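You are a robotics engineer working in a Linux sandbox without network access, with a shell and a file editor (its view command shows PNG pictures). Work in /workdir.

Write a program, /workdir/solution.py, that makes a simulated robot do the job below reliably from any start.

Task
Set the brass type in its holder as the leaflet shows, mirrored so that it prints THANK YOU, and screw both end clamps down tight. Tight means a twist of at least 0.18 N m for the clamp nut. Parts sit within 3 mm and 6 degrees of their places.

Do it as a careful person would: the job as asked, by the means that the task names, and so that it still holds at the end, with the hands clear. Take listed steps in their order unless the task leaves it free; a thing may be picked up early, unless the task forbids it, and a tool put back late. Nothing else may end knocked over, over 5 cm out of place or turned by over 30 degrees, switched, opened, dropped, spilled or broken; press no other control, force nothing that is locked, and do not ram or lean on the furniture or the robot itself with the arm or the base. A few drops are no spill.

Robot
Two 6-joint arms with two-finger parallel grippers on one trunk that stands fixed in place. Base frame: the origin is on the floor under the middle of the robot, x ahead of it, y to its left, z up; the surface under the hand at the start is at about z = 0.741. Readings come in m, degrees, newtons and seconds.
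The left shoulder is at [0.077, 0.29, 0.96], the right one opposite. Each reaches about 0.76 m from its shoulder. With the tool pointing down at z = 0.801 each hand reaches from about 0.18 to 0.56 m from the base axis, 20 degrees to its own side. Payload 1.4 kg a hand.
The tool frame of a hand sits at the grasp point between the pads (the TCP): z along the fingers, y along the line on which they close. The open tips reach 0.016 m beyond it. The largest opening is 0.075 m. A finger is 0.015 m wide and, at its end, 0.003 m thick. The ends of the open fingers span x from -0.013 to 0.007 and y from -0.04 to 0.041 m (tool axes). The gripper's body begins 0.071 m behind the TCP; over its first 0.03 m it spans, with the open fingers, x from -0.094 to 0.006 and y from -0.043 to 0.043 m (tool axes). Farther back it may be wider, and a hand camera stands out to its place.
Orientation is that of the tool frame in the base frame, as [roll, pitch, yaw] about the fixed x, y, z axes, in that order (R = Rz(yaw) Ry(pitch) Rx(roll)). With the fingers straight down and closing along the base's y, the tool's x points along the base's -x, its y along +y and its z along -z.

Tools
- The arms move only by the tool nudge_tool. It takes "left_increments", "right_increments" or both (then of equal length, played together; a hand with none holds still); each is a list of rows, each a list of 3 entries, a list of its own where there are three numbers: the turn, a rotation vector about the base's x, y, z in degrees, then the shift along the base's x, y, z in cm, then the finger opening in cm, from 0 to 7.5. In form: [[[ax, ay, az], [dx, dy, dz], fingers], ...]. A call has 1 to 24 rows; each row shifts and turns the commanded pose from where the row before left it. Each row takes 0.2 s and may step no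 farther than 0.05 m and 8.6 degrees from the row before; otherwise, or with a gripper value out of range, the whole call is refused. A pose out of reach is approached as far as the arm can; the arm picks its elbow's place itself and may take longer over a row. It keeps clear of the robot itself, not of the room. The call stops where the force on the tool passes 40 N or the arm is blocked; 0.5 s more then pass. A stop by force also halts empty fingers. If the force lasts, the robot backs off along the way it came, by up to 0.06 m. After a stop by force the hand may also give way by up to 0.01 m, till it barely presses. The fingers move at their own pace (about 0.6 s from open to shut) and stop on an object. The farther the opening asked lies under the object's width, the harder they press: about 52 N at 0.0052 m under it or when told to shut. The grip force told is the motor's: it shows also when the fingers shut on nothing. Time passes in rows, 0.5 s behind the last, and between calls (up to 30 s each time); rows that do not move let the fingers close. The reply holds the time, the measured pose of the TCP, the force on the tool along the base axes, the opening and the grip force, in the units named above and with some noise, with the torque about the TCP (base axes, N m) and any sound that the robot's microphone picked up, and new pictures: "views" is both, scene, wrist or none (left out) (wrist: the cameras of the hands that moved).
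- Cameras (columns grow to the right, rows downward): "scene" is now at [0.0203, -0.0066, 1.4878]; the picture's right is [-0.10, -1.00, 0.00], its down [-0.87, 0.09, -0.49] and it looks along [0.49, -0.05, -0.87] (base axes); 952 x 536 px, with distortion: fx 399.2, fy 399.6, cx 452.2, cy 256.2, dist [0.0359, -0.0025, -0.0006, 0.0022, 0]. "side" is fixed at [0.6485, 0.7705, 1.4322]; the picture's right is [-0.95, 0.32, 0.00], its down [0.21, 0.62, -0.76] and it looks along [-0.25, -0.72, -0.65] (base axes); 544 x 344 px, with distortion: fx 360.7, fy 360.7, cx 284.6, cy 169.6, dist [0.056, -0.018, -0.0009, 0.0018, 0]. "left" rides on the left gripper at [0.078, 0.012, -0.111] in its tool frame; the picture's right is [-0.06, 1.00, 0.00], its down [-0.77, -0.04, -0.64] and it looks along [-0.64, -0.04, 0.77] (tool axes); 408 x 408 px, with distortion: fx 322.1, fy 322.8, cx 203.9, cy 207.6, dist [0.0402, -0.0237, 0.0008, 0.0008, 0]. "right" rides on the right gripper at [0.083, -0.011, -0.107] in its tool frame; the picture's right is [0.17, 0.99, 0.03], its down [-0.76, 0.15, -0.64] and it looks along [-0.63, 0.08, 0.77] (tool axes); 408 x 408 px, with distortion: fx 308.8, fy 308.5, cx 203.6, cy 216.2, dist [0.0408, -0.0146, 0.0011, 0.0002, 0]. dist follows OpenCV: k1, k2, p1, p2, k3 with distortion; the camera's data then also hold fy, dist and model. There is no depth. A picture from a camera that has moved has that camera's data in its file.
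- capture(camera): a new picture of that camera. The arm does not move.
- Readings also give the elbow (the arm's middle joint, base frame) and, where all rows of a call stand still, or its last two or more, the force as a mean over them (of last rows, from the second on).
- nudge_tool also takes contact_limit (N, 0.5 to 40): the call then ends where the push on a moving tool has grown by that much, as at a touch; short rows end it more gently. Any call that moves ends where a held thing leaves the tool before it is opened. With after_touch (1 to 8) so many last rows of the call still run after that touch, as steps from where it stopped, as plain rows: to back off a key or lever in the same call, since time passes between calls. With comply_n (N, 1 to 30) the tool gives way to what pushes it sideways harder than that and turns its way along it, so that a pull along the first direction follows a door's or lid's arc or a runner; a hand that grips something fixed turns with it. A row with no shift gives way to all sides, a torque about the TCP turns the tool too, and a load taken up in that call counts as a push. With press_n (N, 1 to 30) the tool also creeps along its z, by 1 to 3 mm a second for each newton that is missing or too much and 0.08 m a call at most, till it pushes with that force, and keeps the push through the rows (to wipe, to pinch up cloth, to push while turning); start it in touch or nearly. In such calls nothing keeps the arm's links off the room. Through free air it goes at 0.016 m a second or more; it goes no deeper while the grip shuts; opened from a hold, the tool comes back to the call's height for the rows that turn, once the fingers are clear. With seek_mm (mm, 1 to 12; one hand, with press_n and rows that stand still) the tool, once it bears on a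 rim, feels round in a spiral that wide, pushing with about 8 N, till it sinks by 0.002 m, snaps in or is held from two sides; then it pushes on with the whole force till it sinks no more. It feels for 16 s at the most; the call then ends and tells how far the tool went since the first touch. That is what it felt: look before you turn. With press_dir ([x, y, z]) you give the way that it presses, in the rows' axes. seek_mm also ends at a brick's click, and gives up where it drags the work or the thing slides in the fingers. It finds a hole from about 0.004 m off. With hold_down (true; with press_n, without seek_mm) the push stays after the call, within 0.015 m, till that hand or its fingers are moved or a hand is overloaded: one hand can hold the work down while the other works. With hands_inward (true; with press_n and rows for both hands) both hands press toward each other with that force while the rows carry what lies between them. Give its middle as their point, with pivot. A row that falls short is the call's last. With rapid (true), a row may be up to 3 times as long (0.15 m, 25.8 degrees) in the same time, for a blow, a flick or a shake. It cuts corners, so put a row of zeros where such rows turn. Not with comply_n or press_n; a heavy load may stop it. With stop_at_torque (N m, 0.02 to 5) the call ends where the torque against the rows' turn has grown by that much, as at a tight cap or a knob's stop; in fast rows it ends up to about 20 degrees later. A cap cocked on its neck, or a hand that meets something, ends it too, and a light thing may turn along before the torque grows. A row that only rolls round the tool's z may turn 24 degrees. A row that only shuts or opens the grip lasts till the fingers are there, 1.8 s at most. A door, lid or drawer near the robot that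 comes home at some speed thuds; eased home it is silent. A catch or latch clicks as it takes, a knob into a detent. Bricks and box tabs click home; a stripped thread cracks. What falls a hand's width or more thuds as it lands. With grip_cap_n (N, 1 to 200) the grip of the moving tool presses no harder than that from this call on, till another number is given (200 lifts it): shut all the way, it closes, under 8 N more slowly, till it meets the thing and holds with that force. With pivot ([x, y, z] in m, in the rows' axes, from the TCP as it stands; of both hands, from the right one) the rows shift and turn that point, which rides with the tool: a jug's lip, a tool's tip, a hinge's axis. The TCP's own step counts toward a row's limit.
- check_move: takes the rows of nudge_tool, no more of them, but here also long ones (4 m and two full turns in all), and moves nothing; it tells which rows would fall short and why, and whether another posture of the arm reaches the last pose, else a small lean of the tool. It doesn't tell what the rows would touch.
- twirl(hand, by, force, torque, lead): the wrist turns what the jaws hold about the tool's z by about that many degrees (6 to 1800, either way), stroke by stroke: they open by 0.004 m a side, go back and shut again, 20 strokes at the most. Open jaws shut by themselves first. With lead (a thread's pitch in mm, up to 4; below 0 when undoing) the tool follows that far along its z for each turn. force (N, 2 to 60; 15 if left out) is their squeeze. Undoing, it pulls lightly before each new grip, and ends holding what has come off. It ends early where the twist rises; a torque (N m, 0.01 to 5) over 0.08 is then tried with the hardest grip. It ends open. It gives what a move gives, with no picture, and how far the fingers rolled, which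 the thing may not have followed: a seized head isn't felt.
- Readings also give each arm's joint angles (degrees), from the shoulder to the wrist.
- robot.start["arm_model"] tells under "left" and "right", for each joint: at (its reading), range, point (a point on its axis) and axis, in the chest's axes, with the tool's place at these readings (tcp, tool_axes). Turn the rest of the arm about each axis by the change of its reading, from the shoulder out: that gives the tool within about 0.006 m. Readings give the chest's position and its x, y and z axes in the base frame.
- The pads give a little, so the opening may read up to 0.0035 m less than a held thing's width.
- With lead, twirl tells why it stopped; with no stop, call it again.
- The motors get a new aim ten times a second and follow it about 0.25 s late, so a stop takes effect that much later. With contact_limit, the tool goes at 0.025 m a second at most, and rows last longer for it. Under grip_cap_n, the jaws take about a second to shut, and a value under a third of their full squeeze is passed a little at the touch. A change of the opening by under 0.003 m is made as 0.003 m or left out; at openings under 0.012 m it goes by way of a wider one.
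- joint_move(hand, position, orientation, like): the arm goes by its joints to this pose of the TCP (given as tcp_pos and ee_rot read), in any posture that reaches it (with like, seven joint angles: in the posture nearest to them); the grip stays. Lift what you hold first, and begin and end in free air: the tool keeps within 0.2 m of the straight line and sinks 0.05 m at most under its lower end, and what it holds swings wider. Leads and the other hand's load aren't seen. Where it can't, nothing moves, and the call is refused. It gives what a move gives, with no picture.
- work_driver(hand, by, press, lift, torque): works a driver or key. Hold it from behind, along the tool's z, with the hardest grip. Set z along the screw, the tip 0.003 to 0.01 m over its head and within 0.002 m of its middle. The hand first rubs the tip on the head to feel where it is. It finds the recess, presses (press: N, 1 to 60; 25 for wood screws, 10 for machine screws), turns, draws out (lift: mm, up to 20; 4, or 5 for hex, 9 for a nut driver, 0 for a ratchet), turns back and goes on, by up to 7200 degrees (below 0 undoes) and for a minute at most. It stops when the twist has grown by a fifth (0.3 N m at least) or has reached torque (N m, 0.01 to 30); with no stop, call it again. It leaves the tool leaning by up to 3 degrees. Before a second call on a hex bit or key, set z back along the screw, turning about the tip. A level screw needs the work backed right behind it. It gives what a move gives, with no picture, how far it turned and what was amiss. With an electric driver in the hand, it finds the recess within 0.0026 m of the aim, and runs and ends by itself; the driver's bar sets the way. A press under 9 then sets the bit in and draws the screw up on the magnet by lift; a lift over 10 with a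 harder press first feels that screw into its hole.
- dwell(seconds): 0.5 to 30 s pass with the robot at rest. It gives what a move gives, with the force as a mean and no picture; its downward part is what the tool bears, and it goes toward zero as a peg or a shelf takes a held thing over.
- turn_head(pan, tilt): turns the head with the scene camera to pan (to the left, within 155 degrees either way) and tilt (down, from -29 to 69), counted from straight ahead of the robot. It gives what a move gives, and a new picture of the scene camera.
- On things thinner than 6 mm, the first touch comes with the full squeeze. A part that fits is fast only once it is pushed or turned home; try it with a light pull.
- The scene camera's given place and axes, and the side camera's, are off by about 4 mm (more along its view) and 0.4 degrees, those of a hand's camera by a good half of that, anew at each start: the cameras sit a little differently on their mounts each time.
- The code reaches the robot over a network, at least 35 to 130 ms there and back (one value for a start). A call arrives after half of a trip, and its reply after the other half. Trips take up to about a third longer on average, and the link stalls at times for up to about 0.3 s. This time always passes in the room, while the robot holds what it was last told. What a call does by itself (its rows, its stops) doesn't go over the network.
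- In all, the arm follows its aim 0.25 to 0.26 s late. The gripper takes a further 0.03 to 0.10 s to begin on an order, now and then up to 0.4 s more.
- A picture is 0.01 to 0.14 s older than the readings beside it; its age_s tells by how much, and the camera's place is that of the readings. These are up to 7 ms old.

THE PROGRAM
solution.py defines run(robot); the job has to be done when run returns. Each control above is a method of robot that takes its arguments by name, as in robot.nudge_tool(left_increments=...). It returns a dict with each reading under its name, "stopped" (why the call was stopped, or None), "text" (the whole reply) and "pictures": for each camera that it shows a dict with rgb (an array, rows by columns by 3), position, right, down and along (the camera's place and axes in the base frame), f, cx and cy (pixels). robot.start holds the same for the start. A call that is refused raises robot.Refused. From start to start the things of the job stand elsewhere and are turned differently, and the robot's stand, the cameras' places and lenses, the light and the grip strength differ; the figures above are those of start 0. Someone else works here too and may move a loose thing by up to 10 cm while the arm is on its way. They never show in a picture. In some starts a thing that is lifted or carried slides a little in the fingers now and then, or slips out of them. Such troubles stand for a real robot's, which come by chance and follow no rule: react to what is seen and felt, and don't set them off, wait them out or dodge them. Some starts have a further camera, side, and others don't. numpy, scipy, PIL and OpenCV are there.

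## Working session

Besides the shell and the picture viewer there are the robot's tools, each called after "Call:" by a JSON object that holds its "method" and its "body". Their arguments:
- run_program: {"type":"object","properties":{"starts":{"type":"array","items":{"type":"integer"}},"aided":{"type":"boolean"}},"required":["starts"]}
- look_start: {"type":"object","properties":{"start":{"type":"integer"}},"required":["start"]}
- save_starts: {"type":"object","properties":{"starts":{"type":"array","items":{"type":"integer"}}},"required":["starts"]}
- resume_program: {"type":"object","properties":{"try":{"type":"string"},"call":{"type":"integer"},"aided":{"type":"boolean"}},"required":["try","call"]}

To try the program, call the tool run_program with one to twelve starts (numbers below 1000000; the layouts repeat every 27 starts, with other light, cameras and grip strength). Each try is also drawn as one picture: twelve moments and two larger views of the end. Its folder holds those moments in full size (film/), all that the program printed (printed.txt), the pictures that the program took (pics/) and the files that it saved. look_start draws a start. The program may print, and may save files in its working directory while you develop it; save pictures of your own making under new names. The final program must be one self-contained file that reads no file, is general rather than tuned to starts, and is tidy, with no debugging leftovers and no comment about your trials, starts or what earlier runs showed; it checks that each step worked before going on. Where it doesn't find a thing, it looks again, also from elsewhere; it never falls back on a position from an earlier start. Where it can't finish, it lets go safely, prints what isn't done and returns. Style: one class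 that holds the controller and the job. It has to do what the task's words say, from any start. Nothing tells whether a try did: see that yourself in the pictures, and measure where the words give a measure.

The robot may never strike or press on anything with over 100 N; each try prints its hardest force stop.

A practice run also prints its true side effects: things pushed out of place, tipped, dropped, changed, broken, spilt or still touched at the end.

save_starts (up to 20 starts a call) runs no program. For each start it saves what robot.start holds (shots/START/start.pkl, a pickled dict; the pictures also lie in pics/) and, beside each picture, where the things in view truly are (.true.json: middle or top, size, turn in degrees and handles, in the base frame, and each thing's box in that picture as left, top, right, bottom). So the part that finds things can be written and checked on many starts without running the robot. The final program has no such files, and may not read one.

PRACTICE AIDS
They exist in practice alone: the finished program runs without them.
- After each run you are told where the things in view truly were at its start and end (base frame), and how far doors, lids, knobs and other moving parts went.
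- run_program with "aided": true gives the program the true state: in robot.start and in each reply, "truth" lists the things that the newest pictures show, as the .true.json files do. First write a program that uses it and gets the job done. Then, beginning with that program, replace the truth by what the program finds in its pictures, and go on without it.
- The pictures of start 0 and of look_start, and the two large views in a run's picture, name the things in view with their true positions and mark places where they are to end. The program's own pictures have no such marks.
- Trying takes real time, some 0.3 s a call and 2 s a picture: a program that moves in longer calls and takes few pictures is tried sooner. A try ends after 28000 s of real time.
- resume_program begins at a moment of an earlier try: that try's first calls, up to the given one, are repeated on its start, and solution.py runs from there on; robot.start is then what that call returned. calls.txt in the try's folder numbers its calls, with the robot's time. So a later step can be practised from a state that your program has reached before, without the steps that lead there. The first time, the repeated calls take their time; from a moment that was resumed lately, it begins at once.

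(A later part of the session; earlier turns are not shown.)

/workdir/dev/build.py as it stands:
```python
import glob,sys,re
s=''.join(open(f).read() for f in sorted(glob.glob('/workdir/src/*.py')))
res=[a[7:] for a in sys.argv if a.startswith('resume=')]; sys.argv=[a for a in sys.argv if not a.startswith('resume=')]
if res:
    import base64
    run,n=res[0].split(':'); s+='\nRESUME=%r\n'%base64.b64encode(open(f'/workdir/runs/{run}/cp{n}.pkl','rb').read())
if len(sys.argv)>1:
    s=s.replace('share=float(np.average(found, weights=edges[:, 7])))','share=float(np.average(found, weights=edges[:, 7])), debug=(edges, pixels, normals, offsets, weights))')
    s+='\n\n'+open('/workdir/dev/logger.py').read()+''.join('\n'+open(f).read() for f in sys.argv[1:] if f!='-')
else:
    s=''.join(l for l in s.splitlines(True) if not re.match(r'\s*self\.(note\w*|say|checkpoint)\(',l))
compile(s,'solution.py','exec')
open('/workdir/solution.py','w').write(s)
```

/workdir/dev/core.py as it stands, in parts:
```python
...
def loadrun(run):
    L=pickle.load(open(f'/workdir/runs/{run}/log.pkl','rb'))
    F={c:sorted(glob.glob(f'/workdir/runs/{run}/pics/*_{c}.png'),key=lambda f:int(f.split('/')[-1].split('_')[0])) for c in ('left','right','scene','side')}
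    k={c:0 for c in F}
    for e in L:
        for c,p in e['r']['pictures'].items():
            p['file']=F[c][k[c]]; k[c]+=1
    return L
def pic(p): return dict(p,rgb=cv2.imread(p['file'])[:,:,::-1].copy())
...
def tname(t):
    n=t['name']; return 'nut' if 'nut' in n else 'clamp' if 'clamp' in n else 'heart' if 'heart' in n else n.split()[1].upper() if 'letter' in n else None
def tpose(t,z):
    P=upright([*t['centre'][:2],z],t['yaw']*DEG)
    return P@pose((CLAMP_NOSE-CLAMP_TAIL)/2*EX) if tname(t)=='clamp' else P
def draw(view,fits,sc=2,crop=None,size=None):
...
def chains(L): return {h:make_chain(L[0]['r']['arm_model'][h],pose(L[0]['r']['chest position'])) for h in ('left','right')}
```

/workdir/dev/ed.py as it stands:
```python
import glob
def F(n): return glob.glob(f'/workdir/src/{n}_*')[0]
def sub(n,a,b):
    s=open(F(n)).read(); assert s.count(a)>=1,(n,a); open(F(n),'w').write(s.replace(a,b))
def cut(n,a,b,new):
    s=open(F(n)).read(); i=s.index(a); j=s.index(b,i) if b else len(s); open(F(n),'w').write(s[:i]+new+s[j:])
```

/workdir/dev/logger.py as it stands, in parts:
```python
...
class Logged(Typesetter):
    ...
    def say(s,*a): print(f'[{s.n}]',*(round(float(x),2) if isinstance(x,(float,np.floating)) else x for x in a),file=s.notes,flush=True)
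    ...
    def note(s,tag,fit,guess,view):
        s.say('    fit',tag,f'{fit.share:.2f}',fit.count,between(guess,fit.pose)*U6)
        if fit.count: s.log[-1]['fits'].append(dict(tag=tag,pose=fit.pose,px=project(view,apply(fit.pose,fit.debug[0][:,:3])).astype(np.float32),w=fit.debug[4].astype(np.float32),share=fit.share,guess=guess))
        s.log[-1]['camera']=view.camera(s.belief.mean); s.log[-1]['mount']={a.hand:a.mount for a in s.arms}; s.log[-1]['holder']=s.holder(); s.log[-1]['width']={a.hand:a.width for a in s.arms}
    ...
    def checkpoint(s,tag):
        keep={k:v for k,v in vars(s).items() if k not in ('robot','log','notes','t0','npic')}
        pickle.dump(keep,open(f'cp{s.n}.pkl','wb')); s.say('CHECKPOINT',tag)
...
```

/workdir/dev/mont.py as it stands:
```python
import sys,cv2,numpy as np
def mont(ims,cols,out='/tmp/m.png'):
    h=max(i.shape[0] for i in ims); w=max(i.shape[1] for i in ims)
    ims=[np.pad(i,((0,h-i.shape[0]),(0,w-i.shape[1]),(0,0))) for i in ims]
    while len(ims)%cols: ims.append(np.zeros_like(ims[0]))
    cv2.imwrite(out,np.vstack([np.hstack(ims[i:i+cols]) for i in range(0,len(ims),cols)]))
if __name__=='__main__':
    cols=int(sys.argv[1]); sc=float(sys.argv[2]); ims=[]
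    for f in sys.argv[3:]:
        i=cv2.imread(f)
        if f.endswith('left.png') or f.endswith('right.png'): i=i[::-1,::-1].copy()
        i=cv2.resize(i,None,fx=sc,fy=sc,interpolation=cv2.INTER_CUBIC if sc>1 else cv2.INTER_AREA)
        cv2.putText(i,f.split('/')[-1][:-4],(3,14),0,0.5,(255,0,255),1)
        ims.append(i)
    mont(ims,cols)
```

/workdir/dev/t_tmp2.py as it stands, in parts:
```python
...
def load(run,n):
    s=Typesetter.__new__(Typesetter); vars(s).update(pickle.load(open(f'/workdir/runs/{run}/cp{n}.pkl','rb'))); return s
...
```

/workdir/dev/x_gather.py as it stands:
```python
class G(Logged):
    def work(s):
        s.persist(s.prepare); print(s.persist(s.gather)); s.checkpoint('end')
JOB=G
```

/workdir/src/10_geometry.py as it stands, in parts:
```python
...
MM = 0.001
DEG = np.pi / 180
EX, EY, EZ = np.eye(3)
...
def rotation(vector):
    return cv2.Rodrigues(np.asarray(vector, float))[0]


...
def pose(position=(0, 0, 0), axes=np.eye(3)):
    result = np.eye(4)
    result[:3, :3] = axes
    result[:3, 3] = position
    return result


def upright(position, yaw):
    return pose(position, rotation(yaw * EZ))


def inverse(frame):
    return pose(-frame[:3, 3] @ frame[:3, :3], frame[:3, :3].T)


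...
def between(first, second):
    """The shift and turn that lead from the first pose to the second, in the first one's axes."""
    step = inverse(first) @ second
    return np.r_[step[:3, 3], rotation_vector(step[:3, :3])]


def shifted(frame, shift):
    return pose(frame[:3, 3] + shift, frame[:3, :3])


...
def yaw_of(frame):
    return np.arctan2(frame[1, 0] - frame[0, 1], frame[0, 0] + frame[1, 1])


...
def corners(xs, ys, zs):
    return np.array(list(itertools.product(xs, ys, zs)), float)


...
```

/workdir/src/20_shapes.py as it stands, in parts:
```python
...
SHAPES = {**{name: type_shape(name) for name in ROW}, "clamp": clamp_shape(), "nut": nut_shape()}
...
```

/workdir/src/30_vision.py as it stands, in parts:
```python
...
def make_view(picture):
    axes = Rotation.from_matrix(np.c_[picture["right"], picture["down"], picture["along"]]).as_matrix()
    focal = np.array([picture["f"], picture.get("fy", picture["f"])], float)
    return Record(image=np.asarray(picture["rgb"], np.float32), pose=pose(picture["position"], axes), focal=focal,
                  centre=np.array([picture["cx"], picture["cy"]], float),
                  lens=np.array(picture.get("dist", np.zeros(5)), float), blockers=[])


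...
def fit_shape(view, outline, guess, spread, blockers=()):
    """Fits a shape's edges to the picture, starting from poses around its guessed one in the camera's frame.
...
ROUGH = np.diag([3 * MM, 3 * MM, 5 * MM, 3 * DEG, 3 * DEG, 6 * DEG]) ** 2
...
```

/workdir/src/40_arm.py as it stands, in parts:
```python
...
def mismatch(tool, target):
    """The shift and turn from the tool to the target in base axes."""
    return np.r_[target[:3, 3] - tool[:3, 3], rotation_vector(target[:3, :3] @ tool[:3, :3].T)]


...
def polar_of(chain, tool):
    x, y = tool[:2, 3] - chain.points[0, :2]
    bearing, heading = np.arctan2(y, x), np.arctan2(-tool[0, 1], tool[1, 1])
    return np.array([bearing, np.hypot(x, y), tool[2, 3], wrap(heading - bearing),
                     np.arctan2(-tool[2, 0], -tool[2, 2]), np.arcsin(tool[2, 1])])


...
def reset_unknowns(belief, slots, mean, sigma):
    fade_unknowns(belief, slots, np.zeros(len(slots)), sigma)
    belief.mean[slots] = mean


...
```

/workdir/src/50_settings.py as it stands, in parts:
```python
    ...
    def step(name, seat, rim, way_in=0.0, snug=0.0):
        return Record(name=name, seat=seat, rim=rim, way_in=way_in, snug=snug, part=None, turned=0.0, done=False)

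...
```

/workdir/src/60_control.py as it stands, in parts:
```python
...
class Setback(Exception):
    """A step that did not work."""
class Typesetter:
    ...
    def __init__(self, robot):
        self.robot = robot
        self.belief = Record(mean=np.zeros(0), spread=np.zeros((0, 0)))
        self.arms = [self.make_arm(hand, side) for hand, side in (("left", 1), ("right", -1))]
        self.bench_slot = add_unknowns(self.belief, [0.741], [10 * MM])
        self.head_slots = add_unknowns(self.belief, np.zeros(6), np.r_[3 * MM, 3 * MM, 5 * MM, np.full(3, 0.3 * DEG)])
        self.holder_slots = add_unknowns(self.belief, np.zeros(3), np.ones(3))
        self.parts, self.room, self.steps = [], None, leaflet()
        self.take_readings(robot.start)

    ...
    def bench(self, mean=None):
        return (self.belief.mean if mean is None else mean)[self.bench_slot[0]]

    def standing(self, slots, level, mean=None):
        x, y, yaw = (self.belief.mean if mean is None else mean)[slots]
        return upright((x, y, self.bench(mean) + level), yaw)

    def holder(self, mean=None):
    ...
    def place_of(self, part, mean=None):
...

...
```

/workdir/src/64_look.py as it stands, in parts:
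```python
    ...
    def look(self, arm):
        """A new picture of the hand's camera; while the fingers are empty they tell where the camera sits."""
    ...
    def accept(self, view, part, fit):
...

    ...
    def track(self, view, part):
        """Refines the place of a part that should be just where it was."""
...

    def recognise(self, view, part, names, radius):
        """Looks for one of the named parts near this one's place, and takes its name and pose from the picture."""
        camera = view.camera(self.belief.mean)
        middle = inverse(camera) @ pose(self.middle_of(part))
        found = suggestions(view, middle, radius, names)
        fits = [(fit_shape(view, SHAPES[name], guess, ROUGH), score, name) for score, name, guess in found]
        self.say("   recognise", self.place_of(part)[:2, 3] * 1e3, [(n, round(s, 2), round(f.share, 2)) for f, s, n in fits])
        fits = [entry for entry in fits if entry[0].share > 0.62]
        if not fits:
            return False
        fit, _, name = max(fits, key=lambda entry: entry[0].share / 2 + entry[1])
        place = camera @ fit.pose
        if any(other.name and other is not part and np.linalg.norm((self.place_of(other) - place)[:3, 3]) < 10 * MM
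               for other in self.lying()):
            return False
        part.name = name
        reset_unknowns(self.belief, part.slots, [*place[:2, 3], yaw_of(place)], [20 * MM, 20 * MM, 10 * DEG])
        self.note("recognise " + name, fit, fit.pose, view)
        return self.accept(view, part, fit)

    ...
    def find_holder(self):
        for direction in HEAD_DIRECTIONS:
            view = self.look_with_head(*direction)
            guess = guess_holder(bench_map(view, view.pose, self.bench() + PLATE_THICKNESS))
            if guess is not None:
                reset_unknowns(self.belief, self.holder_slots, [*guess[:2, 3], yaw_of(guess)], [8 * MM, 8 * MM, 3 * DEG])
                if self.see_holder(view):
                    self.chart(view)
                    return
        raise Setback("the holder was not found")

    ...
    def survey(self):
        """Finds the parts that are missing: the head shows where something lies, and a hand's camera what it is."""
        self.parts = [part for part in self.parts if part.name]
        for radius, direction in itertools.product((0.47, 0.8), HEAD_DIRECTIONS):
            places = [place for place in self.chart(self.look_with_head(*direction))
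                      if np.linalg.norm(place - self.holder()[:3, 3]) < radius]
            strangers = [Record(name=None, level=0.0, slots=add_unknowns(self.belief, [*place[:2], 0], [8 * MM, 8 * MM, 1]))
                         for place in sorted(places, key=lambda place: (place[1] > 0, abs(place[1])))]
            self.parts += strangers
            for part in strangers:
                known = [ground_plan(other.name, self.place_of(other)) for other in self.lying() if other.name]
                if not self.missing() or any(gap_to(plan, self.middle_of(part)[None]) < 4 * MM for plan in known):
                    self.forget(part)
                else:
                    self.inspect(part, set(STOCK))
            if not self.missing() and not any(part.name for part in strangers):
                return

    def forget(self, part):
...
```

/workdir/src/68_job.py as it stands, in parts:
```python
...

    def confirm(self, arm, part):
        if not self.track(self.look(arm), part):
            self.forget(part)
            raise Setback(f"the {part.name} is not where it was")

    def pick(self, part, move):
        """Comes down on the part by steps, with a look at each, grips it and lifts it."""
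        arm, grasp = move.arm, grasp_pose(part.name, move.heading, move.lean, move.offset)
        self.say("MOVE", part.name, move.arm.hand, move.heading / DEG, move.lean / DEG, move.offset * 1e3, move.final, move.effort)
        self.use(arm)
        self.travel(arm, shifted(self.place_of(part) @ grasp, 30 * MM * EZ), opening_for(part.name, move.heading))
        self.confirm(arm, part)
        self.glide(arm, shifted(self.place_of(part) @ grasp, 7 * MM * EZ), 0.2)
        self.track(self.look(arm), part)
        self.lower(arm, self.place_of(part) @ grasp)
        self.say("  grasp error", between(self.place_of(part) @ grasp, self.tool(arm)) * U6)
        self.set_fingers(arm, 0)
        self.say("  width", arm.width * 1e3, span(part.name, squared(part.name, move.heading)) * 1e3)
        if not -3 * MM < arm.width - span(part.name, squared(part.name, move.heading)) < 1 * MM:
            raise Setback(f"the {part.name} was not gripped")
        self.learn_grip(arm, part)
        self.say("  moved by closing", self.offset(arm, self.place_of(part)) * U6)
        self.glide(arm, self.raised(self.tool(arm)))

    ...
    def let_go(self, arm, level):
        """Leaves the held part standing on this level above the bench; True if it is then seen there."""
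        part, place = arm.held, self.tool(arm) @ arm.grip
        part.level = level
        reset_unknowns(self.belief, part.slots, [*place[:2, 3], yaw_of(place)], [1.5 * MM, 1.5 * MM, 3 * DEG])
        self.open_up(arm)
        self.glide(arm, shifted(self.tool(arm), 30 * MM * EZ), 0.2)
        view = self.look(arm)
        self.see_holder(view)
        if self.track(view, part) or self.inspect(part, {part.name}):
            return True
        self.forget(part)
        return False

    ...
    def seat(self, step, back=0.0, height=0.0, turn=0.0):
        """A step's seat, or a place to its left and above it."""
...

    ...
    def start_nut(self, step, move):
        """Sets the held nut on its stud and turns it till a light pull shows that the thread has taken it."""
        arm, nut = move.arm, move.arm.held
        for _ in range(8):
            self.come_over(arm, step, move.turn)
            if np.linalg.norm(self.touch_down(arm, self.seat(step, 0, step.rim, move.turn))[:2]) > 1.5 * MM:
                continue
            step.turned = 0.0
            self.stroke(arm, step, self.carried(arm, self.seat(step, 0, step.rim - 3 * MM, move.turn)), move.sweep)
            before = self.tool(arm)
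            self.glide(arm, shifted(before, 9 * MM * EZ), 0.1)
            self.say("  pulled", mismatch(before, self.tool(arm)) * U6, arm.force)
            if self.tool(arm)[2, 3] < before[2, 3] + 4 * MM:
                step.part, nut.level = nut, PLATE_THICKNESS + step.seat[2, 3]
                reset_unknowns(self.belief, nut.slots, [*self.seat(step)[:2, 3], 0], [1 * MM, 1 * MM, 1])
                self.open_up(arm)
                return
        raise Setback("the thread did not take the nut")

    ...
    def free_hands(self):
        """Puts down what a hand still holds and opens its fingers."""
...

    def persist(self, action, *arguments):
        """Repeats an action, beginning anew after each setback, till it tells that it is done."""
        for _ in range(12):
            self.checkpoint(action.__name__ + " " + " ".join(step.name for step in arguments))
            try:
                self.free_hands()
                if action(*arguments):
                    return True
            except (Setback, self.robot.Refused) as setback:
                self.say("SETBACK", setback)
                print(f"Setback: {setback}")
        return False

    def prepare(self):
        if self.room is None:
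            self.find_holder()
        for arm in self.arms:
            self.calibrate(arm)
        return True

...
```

```bash
cd /workdir/dev; cat > t_tmp3.py <<'E'
from core import *
np.set_printoptions(precision=1)
U6=np.array([1e3]*3+[57.3]*3)
ims=[]
for run in sorted(glob.glob('/workdir/runs/03[245]_*')):
    run=run.split('/')[-1]; L=loadrun(run)
    for e in L:
        for f in e['fits']:
            if not f['tag'].startswith('track') or f['share']>0.6: continue
            (h,p),=e['r']['pictures'].items(); v=make_view(pic(p)); name=f['tag'].split()[1]
            a=[a for a in e['args'] if a[0]==name][0]
            g=a[1]; out=[]
            for k in range(3):
                fit=fit_shape(v,SHAPES[name],g,a[2]+np.diag([7*MM,7*MM,2*MM,1.5*DEG,1.5*DEG,3*DEG])**2,a[3]); g=fit.pose; out.append(round(fit.share,2))
            t=time.time()
            fits=[fit_shape(v,SHAPES[name],a[1]@pose(s),a[2]+ROUGH/2,a[3]) for s in corners(*[(-8*MM,0,8*MM)]*2,(0,))]
            b=max(fits,key=lambda f:f.share)
            print(run,e['n'],name,round(f['share'],2),out,between(a[1],g)*U6,'| grid',round(b.share,2),between(a[1],b.pose)*U6,round(time.time()-t,2))
            ims.append(draw(v,[b],1))
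mont(ims[:20],5)
E
python3 t_tmp3.py
```

```text
032_start28 757 O 0.6 [0.64, 0.69, 0.7] [ 2.7  0.1 -1.6 -1.3 -0.8 11.1] | grid 0.69 [ 2.6 -1.4 -0.9 -1.4 -0.7  8.9] 0.12
032_start30 83 clamp 0.3 [0.35, 0.41, 0.38] [ 6.9 -5.5  1.2  3.1  0.2 -5. ] | grid 0.41 [ -9.7 -10.3   3.4  -0.6  -1.6  -0.3] 0.1
032_start31 892 clamp 0.18 [0.19, 0.18, 0.18] [-1.2 -9.9 -0.5 -0.3 -0.2  4.1] | grid 0.22 [ 9.9 12.  -1.5 -0.3  1.  -6.2] 0.11
032_start32 62 clamp 0.1 [0.12, 0.06, 0.11] [ 3.3  3.9  0.5 -0.4  0.5 -1.9] | grid 0.16 [ 5.3  7.2  3.6  0.1 -1.   2.3] 0.1
034_start37 460 A 0.18 [0.14, 0.2, 0.2] [-17.5   7.3   2.2   0.5  -0.3   2.4] | grid 0.21 [-8.3  8.3 -0.3  0.5 -0.4  2.8] 0.1
034_start46 63 clamp 0.16 [0.25, 0.3, 0.31] [ 8.1 -9.   1.7 -1.4  0.4  3.5] | grid 0.34 [ 8.8 -8.9  1.5 -0.5  2.1  3.5] 0.1
034_start46 313 T 0.47 [0.97, 0.97, 0.97] [-0.3 -5.2 -1.7 -0.3  1.1 -0.8] | grid 0.98 [ 0.3 -5.2 -2.5 -0.2  1.  -0.2] 0.1
035_start39 110 H 0.39 [0.84, 0.84, 0.84] [-10.4   6.3   0.2   0.5  -0.4  -0.7] | grid 0.86 [-7.6  6.8  1.9  0.8 -1.8 -0.5] 0.12
035_start39 125 H 0.26 [0.75, 0.85, 0.85] [-11.7   8.5  -0.4   0.6  -0.5  -0.3] | grid 0.85 [-11.6   8.5  -0.3   0.5  -0.4  -0.3] 0.12
035_start39 139 H 0.52 [0.53, 0.73, 0.76] [10.1 -2.1  6.   0.1 -0.7  0.8] | grid 0.79 [ 8.5 -5.8  5.5 -0.1  0.   1.6] 0.12
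035_start39 151 H 0.27 [0.57, 0.81, 0.79] [-12.8   9.4  -1.    0.5  -0.4  -1.1] | grid 0.83 [-10.3   9.7   0.5   0.4  -1.5  -1. ] 0.12
035_start39 165 H 0.32 [0.73, 0.82, 0.81] [-11.5   9.1  -0.4   0.5  -0.4  -0.8] | grid 0.81 [-11.4   9.1  -0.3   0.5  -0.4  -0.8] 0.12
035_start39 179 H 0.55 [0.56, 0.7, 0.86] [10.  -0.9  5.5  0.3 -1.  -0.3] | grid 0.86 [ 9.9 -1.   5.5  0.2 -1.  -0.3] 0.12
035_start39 191 H 0.56 [0.57, 0.67, 0.77] [10.  -1.7  5.3  0.2 -0.7  0.5] | grid 0.78 [10.  -1.7  5.3  0.1 -0.5  0.5] 0.12
035_start39 203 H 0.55 [0.54, 0.67, 0.65] [ 1.2 -5.1  4.4 -0.1 -5.5  4.7] | grid 0.9 [10.7 -2.2  5.5  0.  -1.1  1.1] 0.12
035_start39 215 H 0.39 [0.85, 0.85, 0.85] [-11.    8.3   0.6   0.6  -1.6  -0.5] | grid 0.86 [-10.8   8.4   0.7   0.5  -1.5  -0.5] 0.12
035_start61 58 N 0.26 [0.33, 0.42, 0.39] [-0.6  5.6 -4.6  1.2  2.7  3.8] | grid 0.44 [-9.8  0.5 -2.3  1.2  0.9  1.3] 0.12
035_start66 58 H 0.57 [0.58, 0.55, 0.61] [-2.9 -0.5  3.4  0.4 -1.5 -4. ] | grid 0.56 [-2.8 -1.6  1.4 -0.4 -2.   3.1] 0.11
```

View /tmp/m.png

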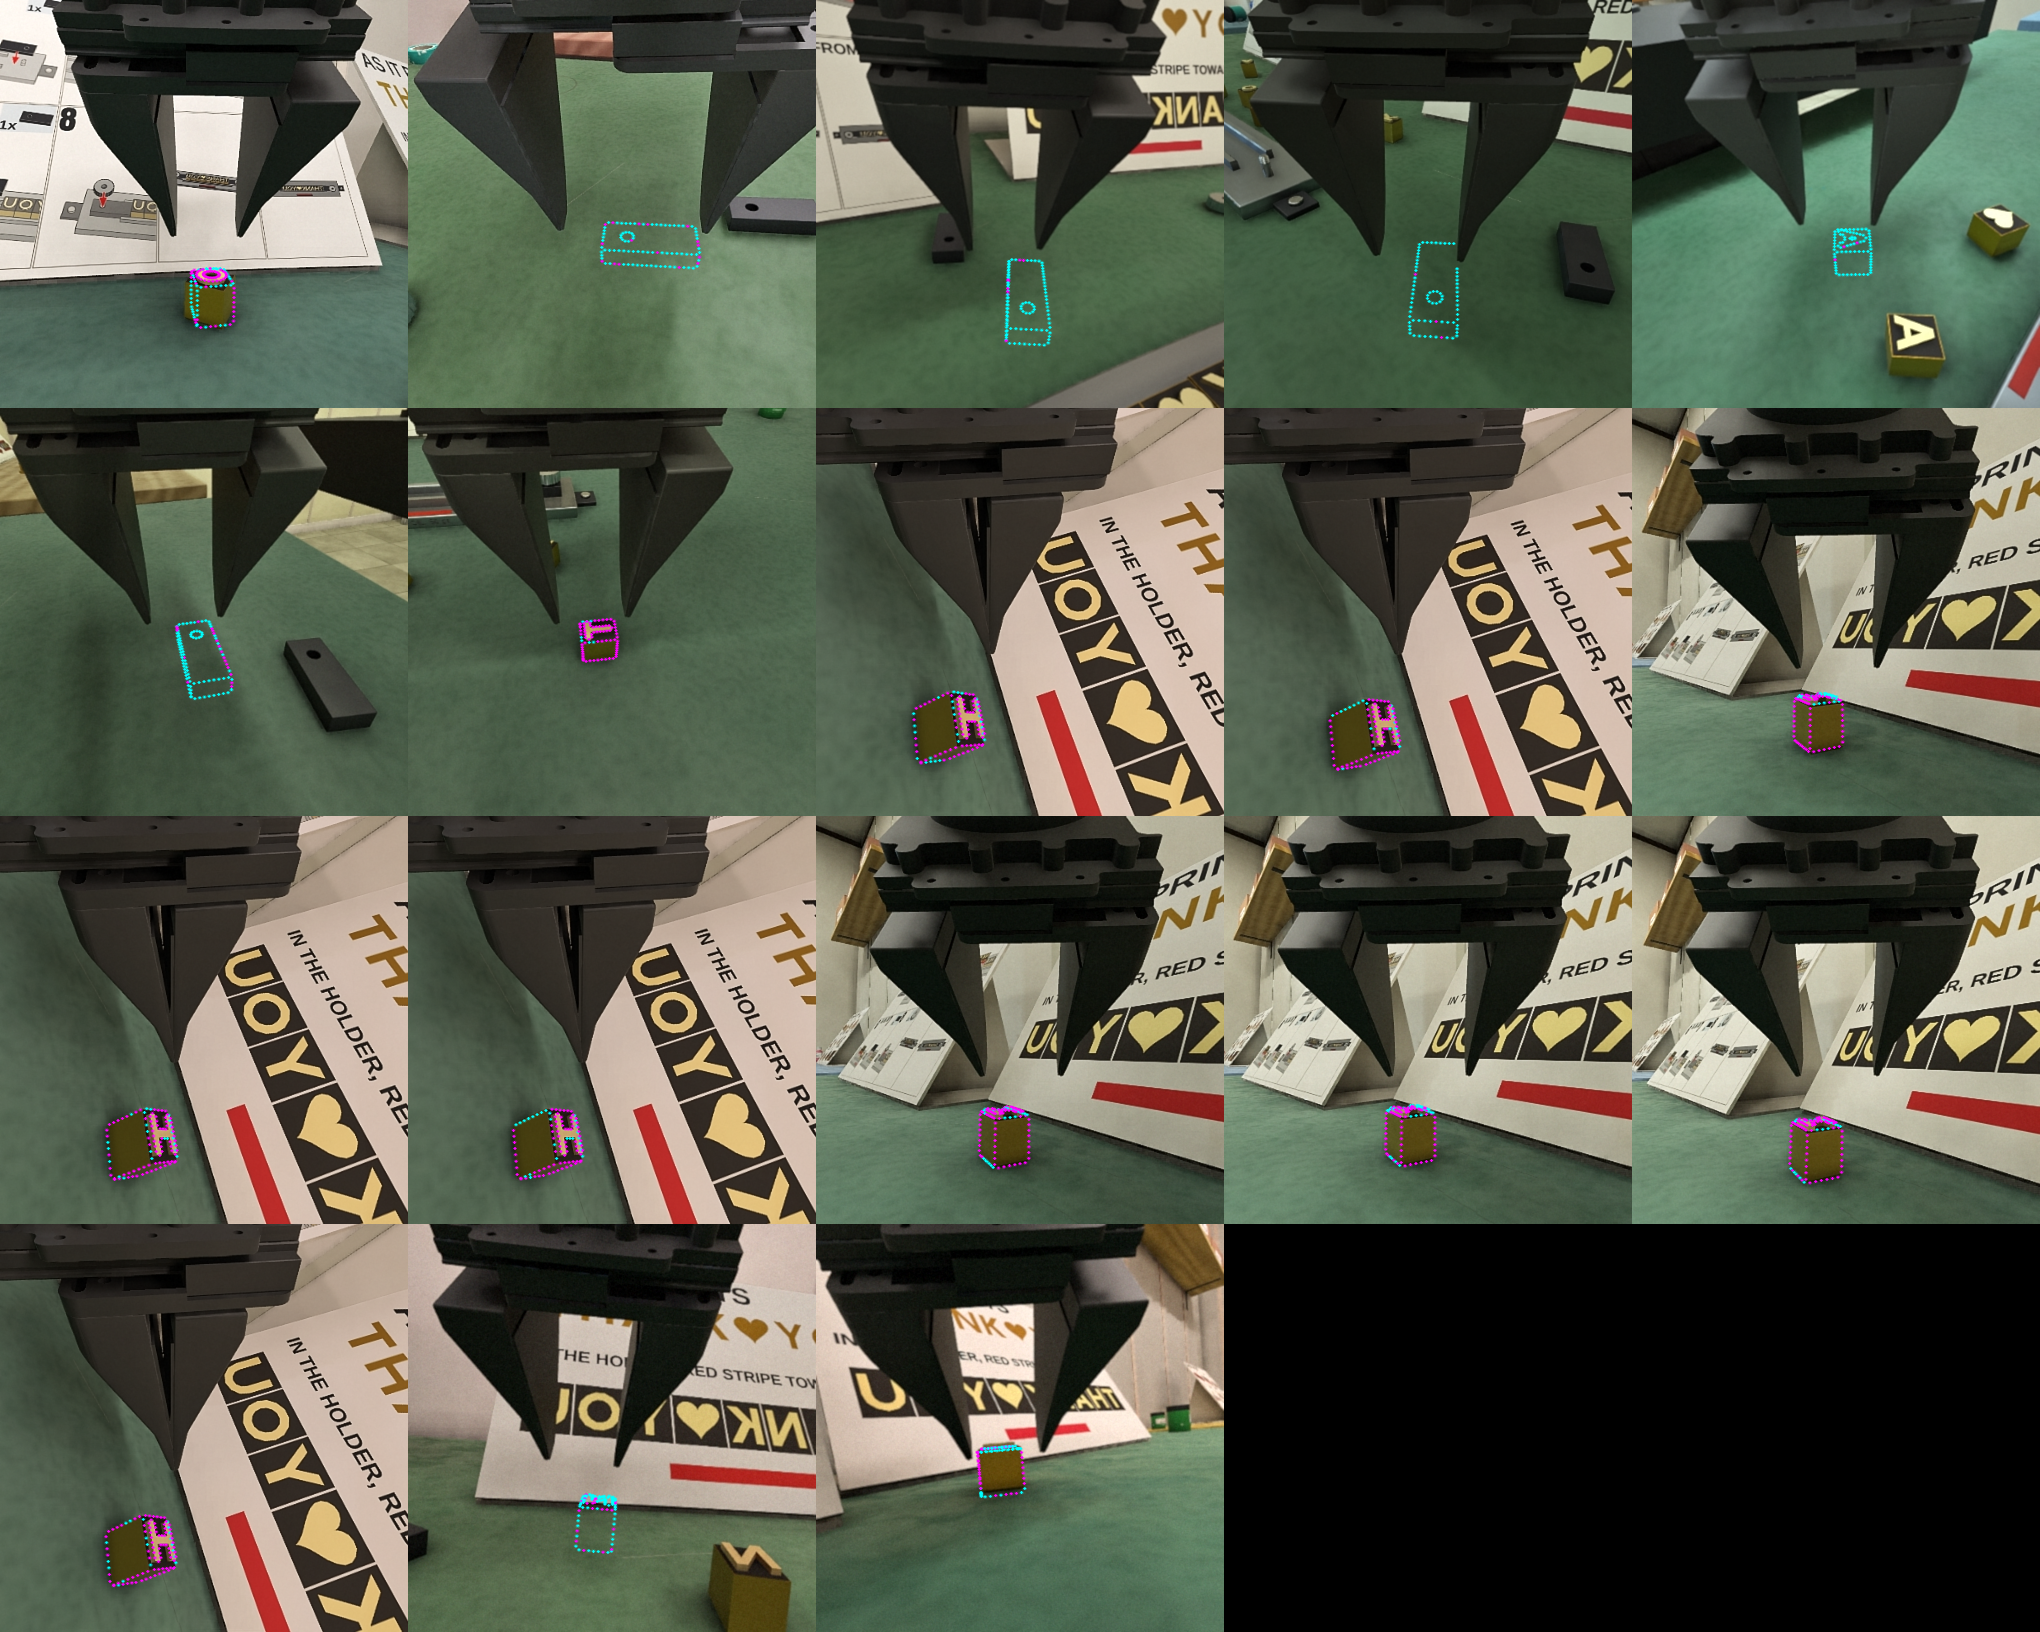

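```bash
cd /workdir/dev; cat t_armfit3.py | head -60; python3 - <<'E'
from core import *
L=pickle.load(open('/workdir/runs/035_start39/log.pkl','rb'))
c=chains(L)['right']; print(c.points,c.axes,c.zero/DEG,c.tool,c.wrist,c.limits/DEG,sep='\n'); print(L[0]['r']['truth'][0])
E
```

```text
from core import *
D=[d for d in pickle.load(open('meas.pkl','rb')) if d['M']]
def whit(f,n):
    fl=np.diag([.0004,.0004,.0004,.012,.012,.012] if n!='holder' else [.0003,.0003,.0003,.002,.002,.002])**2
    I=f.information.copy()
    if n!='holder':
        ray=unit(inverse(f.pose)[:3,3]); fl[:3,:3]+=np.outer(ray,ray)*(.006*f.pose[2,3])**2
    if n=='nut': fl[5,5]=1e4
    I=I@np.linalg.inv(np.eye(6)+fl@I); w,V=np.linalg.eigh((I+I.T)/2); return (V*np.sqrt(w.clip(0))).T
for d in D: d['W']=[whit(f,n) for n,P,f in d['M']]; d['load']=gravity_load(d['chain'],d['q']); d['fr']=np.clip((d['qc']-d['q'])/(.3*DEG),-1,1) if d['qc'] is not None else np.zeros(6)
PLAY=np.array([.15,.1,.1,.15,.2,.15])*DEG
Q0=np.array([0,.8,1.3,1,1.57,0])
G=dict(off=[3*DEG]*6,brot=[3*DEG]*3,bpos=[.02]*3,trot=[3*DEG]*3,tpos=[.003]*3,gain=[.03]*6,flex=np.array([1e-9,.2,.2,1,1,1e-9])*DEG,back=[.3*DEG]*6,tilt=[2*DEG]*3,gain2=[.03]*6)
IX={};k=0
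for g,v in G.items(): IX[g]=slice(k,k+len(v)); k+=len(v)
N=k
def camof(d,a,p):
    ch=d['chain']; B=pose(ch.points[0]); g=lambda n:a[IX[n]]; dq=d['q']-Q0
    T=B@screw(np.r_[0,0,0,g('tilt')])@inverse(B)@forward(ch,d['q']+g('off')+p+g('gain')*dq+g('gain2')*dq**2+g('flex')*d['load']+g('back')*d['fr'])[0]
    T=shifted(turned(T,g('brot'),T[:3,3]),g('bpos'))
    return T@screw(np.r_[g('tpos'),g('trot')])@inverse(d['mount'])
for mode in sys.argv[1:]:
  print('=====',mode); on=mode.split('+')
  for s in (0,2,12,19):
    S=[d for d in D if d['s']==s]; e=1e-10
    one=np.concatenate([np.array(v) if g in on else np.full(len(v),.002 if g=='trot' else e) for g,v in G.items()])
    sig=np.r_[one,one,[.02,.02,.0004,.05]]
    x=np.zeros(len(sig)); pl=np.zeros((len(S),6))
    def res(d,x,p):
        a=x[:N] if d['h']=='left' else x[N:2*N]; cam=camof(d,a,p)
        return np.concatenate([W@between(f.pose,inverse(cam)@(P if n!='holder' else P@upright(x[-4:-1],x[-1]))) for (n,P,f),W in zip(d['M'],d['W'])])
    for it in range(5):
        A=np.diag(1/sig**2); b=-x/sig**2; keep=[]; chi=0
        for d,p in zip(S,pl):
            r=res(d,x,p); Jx=np.zeros((len(r),len(x)))
            for k in list(range(N) if d['h']=='left' else range(N,2*N))+list(range(2*N,2*N+4)):
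                if sig[k]>1e-8: Jx[:,k]=(res(d,x+1e-6*np.eye(len(x))[k],p)-r)/1e-6
            Jp=np.array([(res(d,x,p+1e-6*u)-r)/1e-6 for u in np.eye(6)]).T
            w=np.repeat(1/(1+(r.reshape(-1,6)**2).sum(1)/(30 if it>1 else 1e5)),6); chi+=(30*np.log1p((r.reshape(-1,6)**2).sum(1)/30)).sum()+((p/PLAY)**2).sum()
            Hp=np.linalg.inv(Jp.T*w@Jp+np.diag(1/PLAY**2)); C=Jx.T*w@Jp; bp=-Jp.T@(w*r)-p/PLAY**2
            A+=Jx.T*w@Jx-C@Hp@C.T; b+=-Jx.T@(w*r)-C@Hp@bp; keep.append((Hp,C,bp))
        dx=np.linalg.solve(A*np.outer(sig,sig),b*sig)*sig; x+=dx
        for p,(Hp,C,bp) in zip(pl,keep): p+=Hp@(bp-C.T@dx)
    print(s,'chi',round(chi),'n',sum(len(d['M']) for d in S)*6,'play',(pl.std(0)/DEG).round(2))
    for a in (x[:N],x[N:2*N]): print('   ',*[f'{g} {(a[IX[g]]*(1e3 if "pos" in g else 100 if "gain" in g else 1/DEG)).round(2)}' for g in on])
[[ 0.06   -0.3     0.9192]
 [ 0.0778 -0.2909  0.9601]
 [ 0.1167 -0.2711  1.2205]
 [ 0.339  -0.1576  1.2566]
 [ 0.3739 -0.1398  1.1824]
 [ 0.3385 -0.1576  1.1473]]
[[ 0.      0.      1.    ]
 [-0.4546  0.8907  0.    ]
 [-0.4546  0.8907  0.    ]
 [-0.4546  0.8907  0.    ]
 [-0.8907 -0.4546  0.0047]
 [-0.0073  0.004  -1.    ]]
[27.04  9.51 86.02 84.74 89.6  27.07]
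[[-1.      0.0006 -0.0073  0.2935]
 [ 0.0006  1.      0.004  -0.1571]
 [ 0.0073  0.004  -1.      1.0166]
 [ 0.      0.      0.      1.    ]]
[ 0.3388 -0.1577  1.1826]
[[-148.  173.]
 [ -88.  118.]
 [   2.  175.]
 [ -88.   88.]
 [   2.  178.]
 [-118.  118.]]
{'name': 'letter t type', 'centre': [0.465, -0.002, 0.749], 'size': [0.016, 0.021, 0.023], 'yaw': 127.0, 'tilt': 0, 'foot_top_z': [0.737, 0.76]}
```

```bash
cd /workdir/dev; cat > t_sag.py <<'E'
from core import *
np.set_printoptions(precision=1)
D=[]
for run in sorted(glob.glob('/workdir/runs/03[245]_*')):
    L=pickle.load(open(run+'/log.pkl','rb')); C=chains(L); run=run.split('/')[-1]
    for e in L:
        for f in e['fits']:
            h=list(e['r']['pictures'])[0]
            if h=='scene' or f['tag'] in('grip','holder') or f['share']<.72: continue
            P=e['camera']@f['pose']; name=f['tag'].split()[-1]
            T=[tpose(t,t['foot_top_z'][0]) for t in e['r'].get('truth',[]) if tname(t)==name]
            if not T: continue
            t=min(T,key=lambda t:np.linalg.norm((P-t)[:3,3])); d=(P-t)[:3,3]
            if np.linalg.norm(d)>.022: continue
            p=polar_of(C[h],e['tool'][h])
            D.append(dict(run=run,h=h,n=e['n'],name=name,q=e['q'][h],mount=e['mount'][h],fit=f['pose'],true=t,chain=C[h],polar=p,d=d@rotation(p[0]*EZ),tilt=(P[:3,2]@rotation(p[0]*EZ))[:2]))
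pickle.dump(D,open('sag.pkl','wb')); print(len(D))
for h in ('left','right'):
  for lo,hi in ((.15,.3),(.3,.4),(.4,.5),(.5,.56),(.56,.62),(.62,.8)):
    S=[d for d in D if d['h']==h and lo<d['polar'][1]<=hi]
    R=sorted({d['run'] for d in S}); M=np.array([np.mean([np.r_[d['d']*1e3,d['tilt']/DEG] for d in S if d['run']==r],0) for r in R])
    print(h,lo,hi,len(S),len(R),M.mean(0),M.std(0))
E
python3 t_sag.py
```

```text
1175
left 0.15 0.3 15 4 [ 1.1 -0.9 -0.6  0.6  0.1] [0.9 2.8 0.9 0.6 0.1]
left 0.3 0.4 207 22 [-0.4 -1.3 -0.9  0.4  0.3] [1.8 2.1 1.4 0.4 0.6]
left 0.4 0.5 218 23 [-0.9 -1.  -1.3  0.2  0.4] [1.8 2.2 1.4 0.4 0.3]
left 0.5 0.56 132 22 [ 0.1 -1.1 -1.   0.2  0.1] [2.7 2.3 1.6 0.5 0.3]
left 0.56 0.62 65 17 [ 1.3 -0.4 -0.5  0.7  0. ] [2.9 3.  1.8 0.9 0.4]
left 0.62 0.8 22 9 [ 1.5 -1.8 -0.   0.4 -0. ] [3.4 2.3 1.7 0.5 0.4]
right 0.15 0.3 19 7 [ 0.  -0.2  0.4  0.5 -0. ] [2.3 2.7 1.3 0.5 1.4]
right 0.3 0.4 151 21 [-0.6  1.2 -0.2  0.4 -0.2] [1.9 2.4 1.5 0.4 0.3]
right 0.4 0.5 150 23 [-1.   0.9 -0.4  0.4 -0.1] [2.4 1.7 1.3 0.4 0.4]
right 0.5 0.56 115 20 [ 0.   1.5 -0.9  0.5  0. ] [2.  2.  1.6 0.4 0.4]
right 0.56 0.62 53 14 [-0.3  0.7 -0.7  0.4 -0. ] [2.  2.3 1.9 0.5 0.2]
right 0.62 0.8 28 9 [-0.   1.2 -0.3  0.3 -0. ] [2.1 2.5 1.7 0.7 0.3]
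```

```bash
cd /workdir/dev; cat > t_tmp3.py <<'E'
from core import *
np.set_printoptions(precision=1)
U6=np.array([1e3]*3+[57.3]*3)
for run in ['035_start39']:
    L=loadrun(run)
    for e in L:
        for f in e['fits']:
            if f['tag'].split()[-1]!='H': continue
            (h,p),=e['r']['pictures'].items(); v=make_view(pic(p)); name='H'
            a=[a for a in e['args'] if a[0]==name][0]
            fits=[fit_shape(v,SHAPES[name],a[1]@pose(s),a[2]+ROUGH/2,a[3]) for s in corners(*[(-8*MM,0,8*MM)]*2,(0,))]
            b=max(fits,key=lambda f:f.share); b=fit_shape(v,SHAPES[name],b.pose,ROUGH,a[3])
            t=[tpose(t,t['foot_top_z'][0]) for t in e['r']['truth'] if tname(t)=='H'][0]
            print(e['n'],h,'guess-true',mismatch(t,e['camera']@f['guess'])[:3]*1e3,'seen-true',mismatch(t,e['camera']@b.pose)[:3]*1e3,round(b.share,2),e['q'][h]/DEG,e['r'][h+'_force'],t[:3,3]*1e3)
for n in (53,103,136,148,212):
    try: c=pickle.load(open(f'/workdir/runs/{run}/cp{n}.pkl','rb'))
    except Exception as x: continue
    print(n,c['belief'].mean[c['bench_slot']]*1e3)
E
python3 t_tmp3.py; sed -n '/^\[133\]/,/^\[139\]/p' ../runs/035_start39/notes.txt | cut -c1-160
```

```text
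[133]    recognise [698. -58.] [('H', 0.93, 0.95)]
[133]     fit recognise H 0.95 104 [0. 0. 0. 0. 0. 0.]
[136]     fit odd A 0.68
[136]     fit odd T 0.72
[136]     fit odd K 0.65
[136]     fit odd nut 0.56
[136]     fit odd O 0.68
[136]     fit odd clamp 0.56
[136]     fit odd clamp 0.58
[136]     fit odd heart 0.75
[136]     fit odd N 0.59
[136]     fit odd U 0.6
[136]     fit odd Y 0.58
[136]     fit odd nut 0.5
[136]     fit odd H 0.49
[136] MOVE H right 240.0 55.0 4.0 False 20.78
[139]     fit track H 0.52 104 [ 1.5 -1.9  3.5  1.2 -0.5  0. ]Traceback (most recent call last):
  File "/workdir/dev/t_tmp3.py", line 14, in <module>
    print(e['n'],h,'guess-true',mismatch(t,e['camera']@f['guess'])[:3]*1e3,'seen-true',mismatch(t,e['camera']@b.pose)[:3]*1e3,round(b.share,2),e['q'][h]/DEG,e['r'][h+'_force'],t[:3,3]*1e3)
                                                                                                                                                             ~~~~~~^^^^^^^^^^^^
KeyError: 'left_force'
```

```bash
cd /workdir/dev; sed -i "s/e\['r'\]\[h+'_force'\],//" t_tmp3.py; python3 t_tmp3.py
```

```text
38 left guess-true [ 2.2 -3.4 -0. ] seen-true [ 2.  -3.3  0.1] 0.92 [23.1 65.7 44.1 25.8 88.2 -0.1] [706.  21. 737.]
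56 left guess-true [ 1.9 -4.  -0.2] seen-true [ 7.9 -6.3  2.5] 0.8 [ 18.6  81.9  27.2  16.4  65.  -17.7] [706.  21. 737.]
90 left guess-true [ 3.5 -6.6 -0. ] seen-true [-3.3 -4.9 -1.8] 0.8 [ 18.2  70.9  60.9 -10.1  92.5  92.5] [706.  21. 737.]
92 left guess-true [ 1.3 -5.5  0.3] seen-true [-1.9 -5.8 -0.4] 0.8 [ 18.1  74.2  61.7 -14.2  92.5  92.5] [706.  21. 737.]
103 right guess-true [-3.7  1.5  1.7] seen-true [-3.6  1.5  1.6] 0.92 [19.6 64.8 47.5 31.6 87.8  1.3] [698. -55. 737.]
110 left guess-true [-3.3  1.7  0.3] seen-true [ 2.3 -7.   2. ] 0.85 [21.6 81.6 39.1  0.6 82.6 85.5] [698. -55. 737.]
119 right guess-true [-5.4  4.3  2.9] seen-true [-6.7  3.6  3.7] 0.93 [19.8 67.7 41.  35.3 88.2  1.5] [698. -55. 737.]
125 left guess-true [-4.5  4.6  0.3] seen-true [ 4.  -7.  -0.1] 0.85 [21.4 80.3 42.2 -1.  82.6 85.4] [698. -55. 737.]
133 right guess-true [-6.7  4.8  3. ] seen-true [-7.   4.7  3.1] 0.95 [19.9 69.1 38.7 35.7 88.4  1.4] [698. -55. 737.]
139 right guess-true [-5.9  5.2  0.2] seen-true [-14.7  10.4   6.2] 0.76 [ 16.5  81.3  29.5  20.6  68.  -13.4] [698. -55. 737.]
145 right guess-true [-6.7  5.7  3. ] seen-true [-7.5  5.3  3.5] 0.95 [19.7 68.9 38.5 35.8 88.3  1.4] [698. -55. 737.]
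151 left guess-true [-5.8  6.1  0.1] seen-true [ 1.2 -6.2  0.6] 0.84 [21.4 79.5 43.8 -1.6 82.7 85.3] [698. -55. 737.]
159 right guess-true [-4.6  4.6  1.2] seen-true [-6.5  3.8  2.1] 0.94 [19.8 67.8 40.8 34.5 88.1  1.4] [698. -55. 737.]
165 left guess-true [-4.2  4.7  0.1] seen-true [ 4.1 -7.3 -0.3] 0.82 [21.4 80.3 41.6 -0.1 82.7 85.5] [698. -55. 737.]
173 right guess-true [-7.5  5.7  2.2] seen-true [-8.5  5.1  2.7] 0.93 [19.7 68.6 38.3 36.  88.2  1.3] [698. -55. 737.]
179 right guess-true [-6.8  6.   0.1] seen-true [-16.1   9.7   5.6] 0.87 [ 16.5  81.2  28.7  21.8  67.6 -13.9] [698. -55. 737.]
185 right guess-true [-7.5  4.3  1.9] seen-true [-7.9  4.1  2.1] 0.94 [19.7 68.3 39.7 35.1 88.3  1.3] [698. -55. 737.]
191 right guess-true [-6.8  4.6  0.1] seen-true [-15.8   9.3   5.4] 0.78 [ 16.4  80.8  29.8  21.   67.9 -13.4] [698. -55. 737.]
197 right guess-true [-6.9  4.   1.7] seen-true [-7.1  3.8  1.8] 0.9 [19.8 68.6 39.8 35.2 88.2  1.3] [698. -55. 737.]
203 right guess-true [-6.2  4.3  0. ] seen-true [-15.7   9.7   5.5] 0.9 [ 16.6  81.1  28.8  20.2  68.  -13.2] [698. -55. 737.]
209 right guess-true [-6.8  4.8  1.7] seen-true [-7.8  4.3  2.2] 0.91 [19.7 68.7 39.9 34.8 88.   1.4] [698. -55. 737.]
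215 left guess-true [-6.2  5.   0. ] seen-true [ 1.8 -6.2  0.6] 0.86 [21.4 79.6 43.3 -1.1 82.7 85.5] [698. -55. 737.]
103 [737.3]
```

```bash
cd /workdir; ls shots | tr '\n' ' '; python3 - <<'E'
import glob,json,pickle
n=0
for f in glob.glob('/workdir/shots/*/pics/*scene*.true.json'):
    T=json.load(open(f)); T=T if isinstance(T,list) else T.get('things',T); n+=1
    for t in T:
        if any(w in t['name'] for w in ('type','clamp','nut')) and (t.get('tilt',0)>2): print(f,t)
print(n)
for f in sorted(glob.glob('/workdir/runs/03[245]_*/log.pkl')):
    L=pickle.load(open(f,'rb'))
    for t in L[0]['r'].get('truth',[]):
        if any(w in t['name'] for w in ('type','clamp','nut')) and (t.get('tilt',0)>2): print(f,t)
E
cat dev/slips.py
```

```text
0 1 10 11 12 13 14 15 16 17 18 19 2 20 21 22 23 24 25 26 27 3 39 4 5 6 66 7 8 9 30
from core import *
import re
np.set_printoptions(precision=3)
for r in sorted(sum((glob.glob(f'/workdir/runs/{a}*') for a in sys.argv[1:]),[])):
    L={e['n']:e for e in pickle.load(open(r+'/log.pkl','rb'))}; name=None; moves=0
    for l in open(r+'/notes.txt'):
        m=re.match(r'\[(\d+)\] MOVE (\w+) (\w+)',l)
        if m: name,h=m[2],m[3]; moves+=1
        m=re.match(r'\[(\d+)\] STOPPED.*left the tool',l)
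        if m:
            n=int(m[1]); print(r.split('/')[-1],n,name,'move',moves,l[13:35])
            for k in (n-1,n,n+1): print('    ',L[k]['tool'][h][:3,3],L[k]['r'].get(h+'_width'),[(t['centre'],t['yaw'],t['tilt']) for t in L[k]['r'].get('truth',[]) if tname(t)==name])
    print(r.split('/')[-1],'moves',moves,'slid',[re.sub(r'\s+',' ',l.split('SLID')[1]) for l in open(r+'/notes.txt') if 'SLID' in l])
```

```bash
cd /workdir/dev; python3 - <<'E'
from ed import *
sub(60,"np.zeros(3), np.ones(3))","np.zeros(4), np.ones(4))")
sub(60,"""        x, y, yaw = (self.belief.mean if mean is None else mean)[slots]
        return upright((x, y, self.bench(mean) + level), yaw)
""","""        x, y, rise, yaw = (self.belief.mean if mean is None else mean)[slots]
        return upright((x, y, self.bench(mean) + level + rise), yaw)

    def relocate(self, slots, place, shift, turn, rise=0.0):
        \"\"\"Begins a thing's estimate anew from this place, with so much doubt.\"\"\"
        reset_unknowns(self.belief, slots, [*place[:2, 3], 0, yaw_of(place)], [shift, shift, rise, turn])
""")
sub(64,"reset_unknowns(self.belief, part.slots, [*place[:2, 3], yaw_of(place)], [20 * MM, 20 * MM, 10 * DEG])","self.relocate(part.slots, place, 20 * MM, 10 * DEG)")
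sub(64,"reset_unknowns(self.belief, self.holder_slots, [*guess[:2, 3], yaw_of(guess)], [8 * MM, 8 * MM, 3 * DEG])","self.relocate(self.holder_slots, guess, 8 * MM, 3 * DEG)")
sub(64,"[*place[:2], 0], [8 * MM, 8 * MM, 1]))","[*place[:2], 0, 0], np.zeros(4)))")
sub(68,"reset_unknowns(self.belief, part.slots, [*place[:2, 3], yaw_of(place)], [1.5 * MM, 1.5 * MM, 3 * DEG])","self.relocate(part.slots, place, 1.5 * MM, 3 * DEG)")
sub(68,"reset_unknowns(self.belief, nut.slots, [*self.seat(step)[:2, 3], 0], [1 * MM, 1 * MM, 1])","self.relocate(nut.slots, self.seat(step), 1 * MM, np.pi)")
sub(64,"    def recognise(self, view",'''    def search(self, view, part):
        """Looks for a part all round its place, since a stretched arm is less sure of where it is."""
        camera, place, offsets = view.camera(self.belief.mean), self.place_of(part), (-8 * MM, 0, 8 * MM)
        fit = max((fit_shape(view, SHAPES[part.name], inverse(camera) @ shifted(place, shift), ROUGH)
                   for shift in corners(offsets, offsets, (0,))), key=lambda fit: fit.share)
        self.note("search " + part.name, fit, inverse(camera) @ place, view)
        self.relocate(part.slots, place, 12 * MM, 5 * DEG, 4 * MM)
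        return fit.share > 0.72 and self.accept(view, part, fit)

    def recognise(self, view''')
cut(68,"    def confirm","    def pick",'''    def confirm(self, arm, part):
        view = self.look(arm)
        if not (self.track(view, part) or self.search(view, part)):
            self.forget(part)
            raise Setback(f"the {part.name} is not where it was")

''')
cut(68,"    def persist","    def prepare",'''    def persist(self, action, *arguments):
        """Repeats an action, beginning anew after each setback, till it tells that it is done."""
        setbacks = 0
        for _ in range(24):
            self.checkpoint(action.__name__ + " " + " ".join(step.name for step in arguments))
            try:
                self.free_hands()
                if action(*arguments):
                    return True
            except (Setback, self.robot.Refused) as setback:
                self.say("SETBACK", setback)
                print(f"Setback: {setback}")
                setbacks += 1
                if setbacks == 10:
                    break
        return False

''')
E
grep -n "shows(\|tilt_of\|slots\[:2\]" ../src/*.py; cd ..; python3 dev/build.py dev/x_gather.py
```

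```text
../src/10_geometry.py:81:def tilt_of(frame):
../src/64_look.py:51:    def shows(self, view, part):
../src/68_job.py:95:        self.belief.mean[part.slots[:2]] += move.shift[:2]
```

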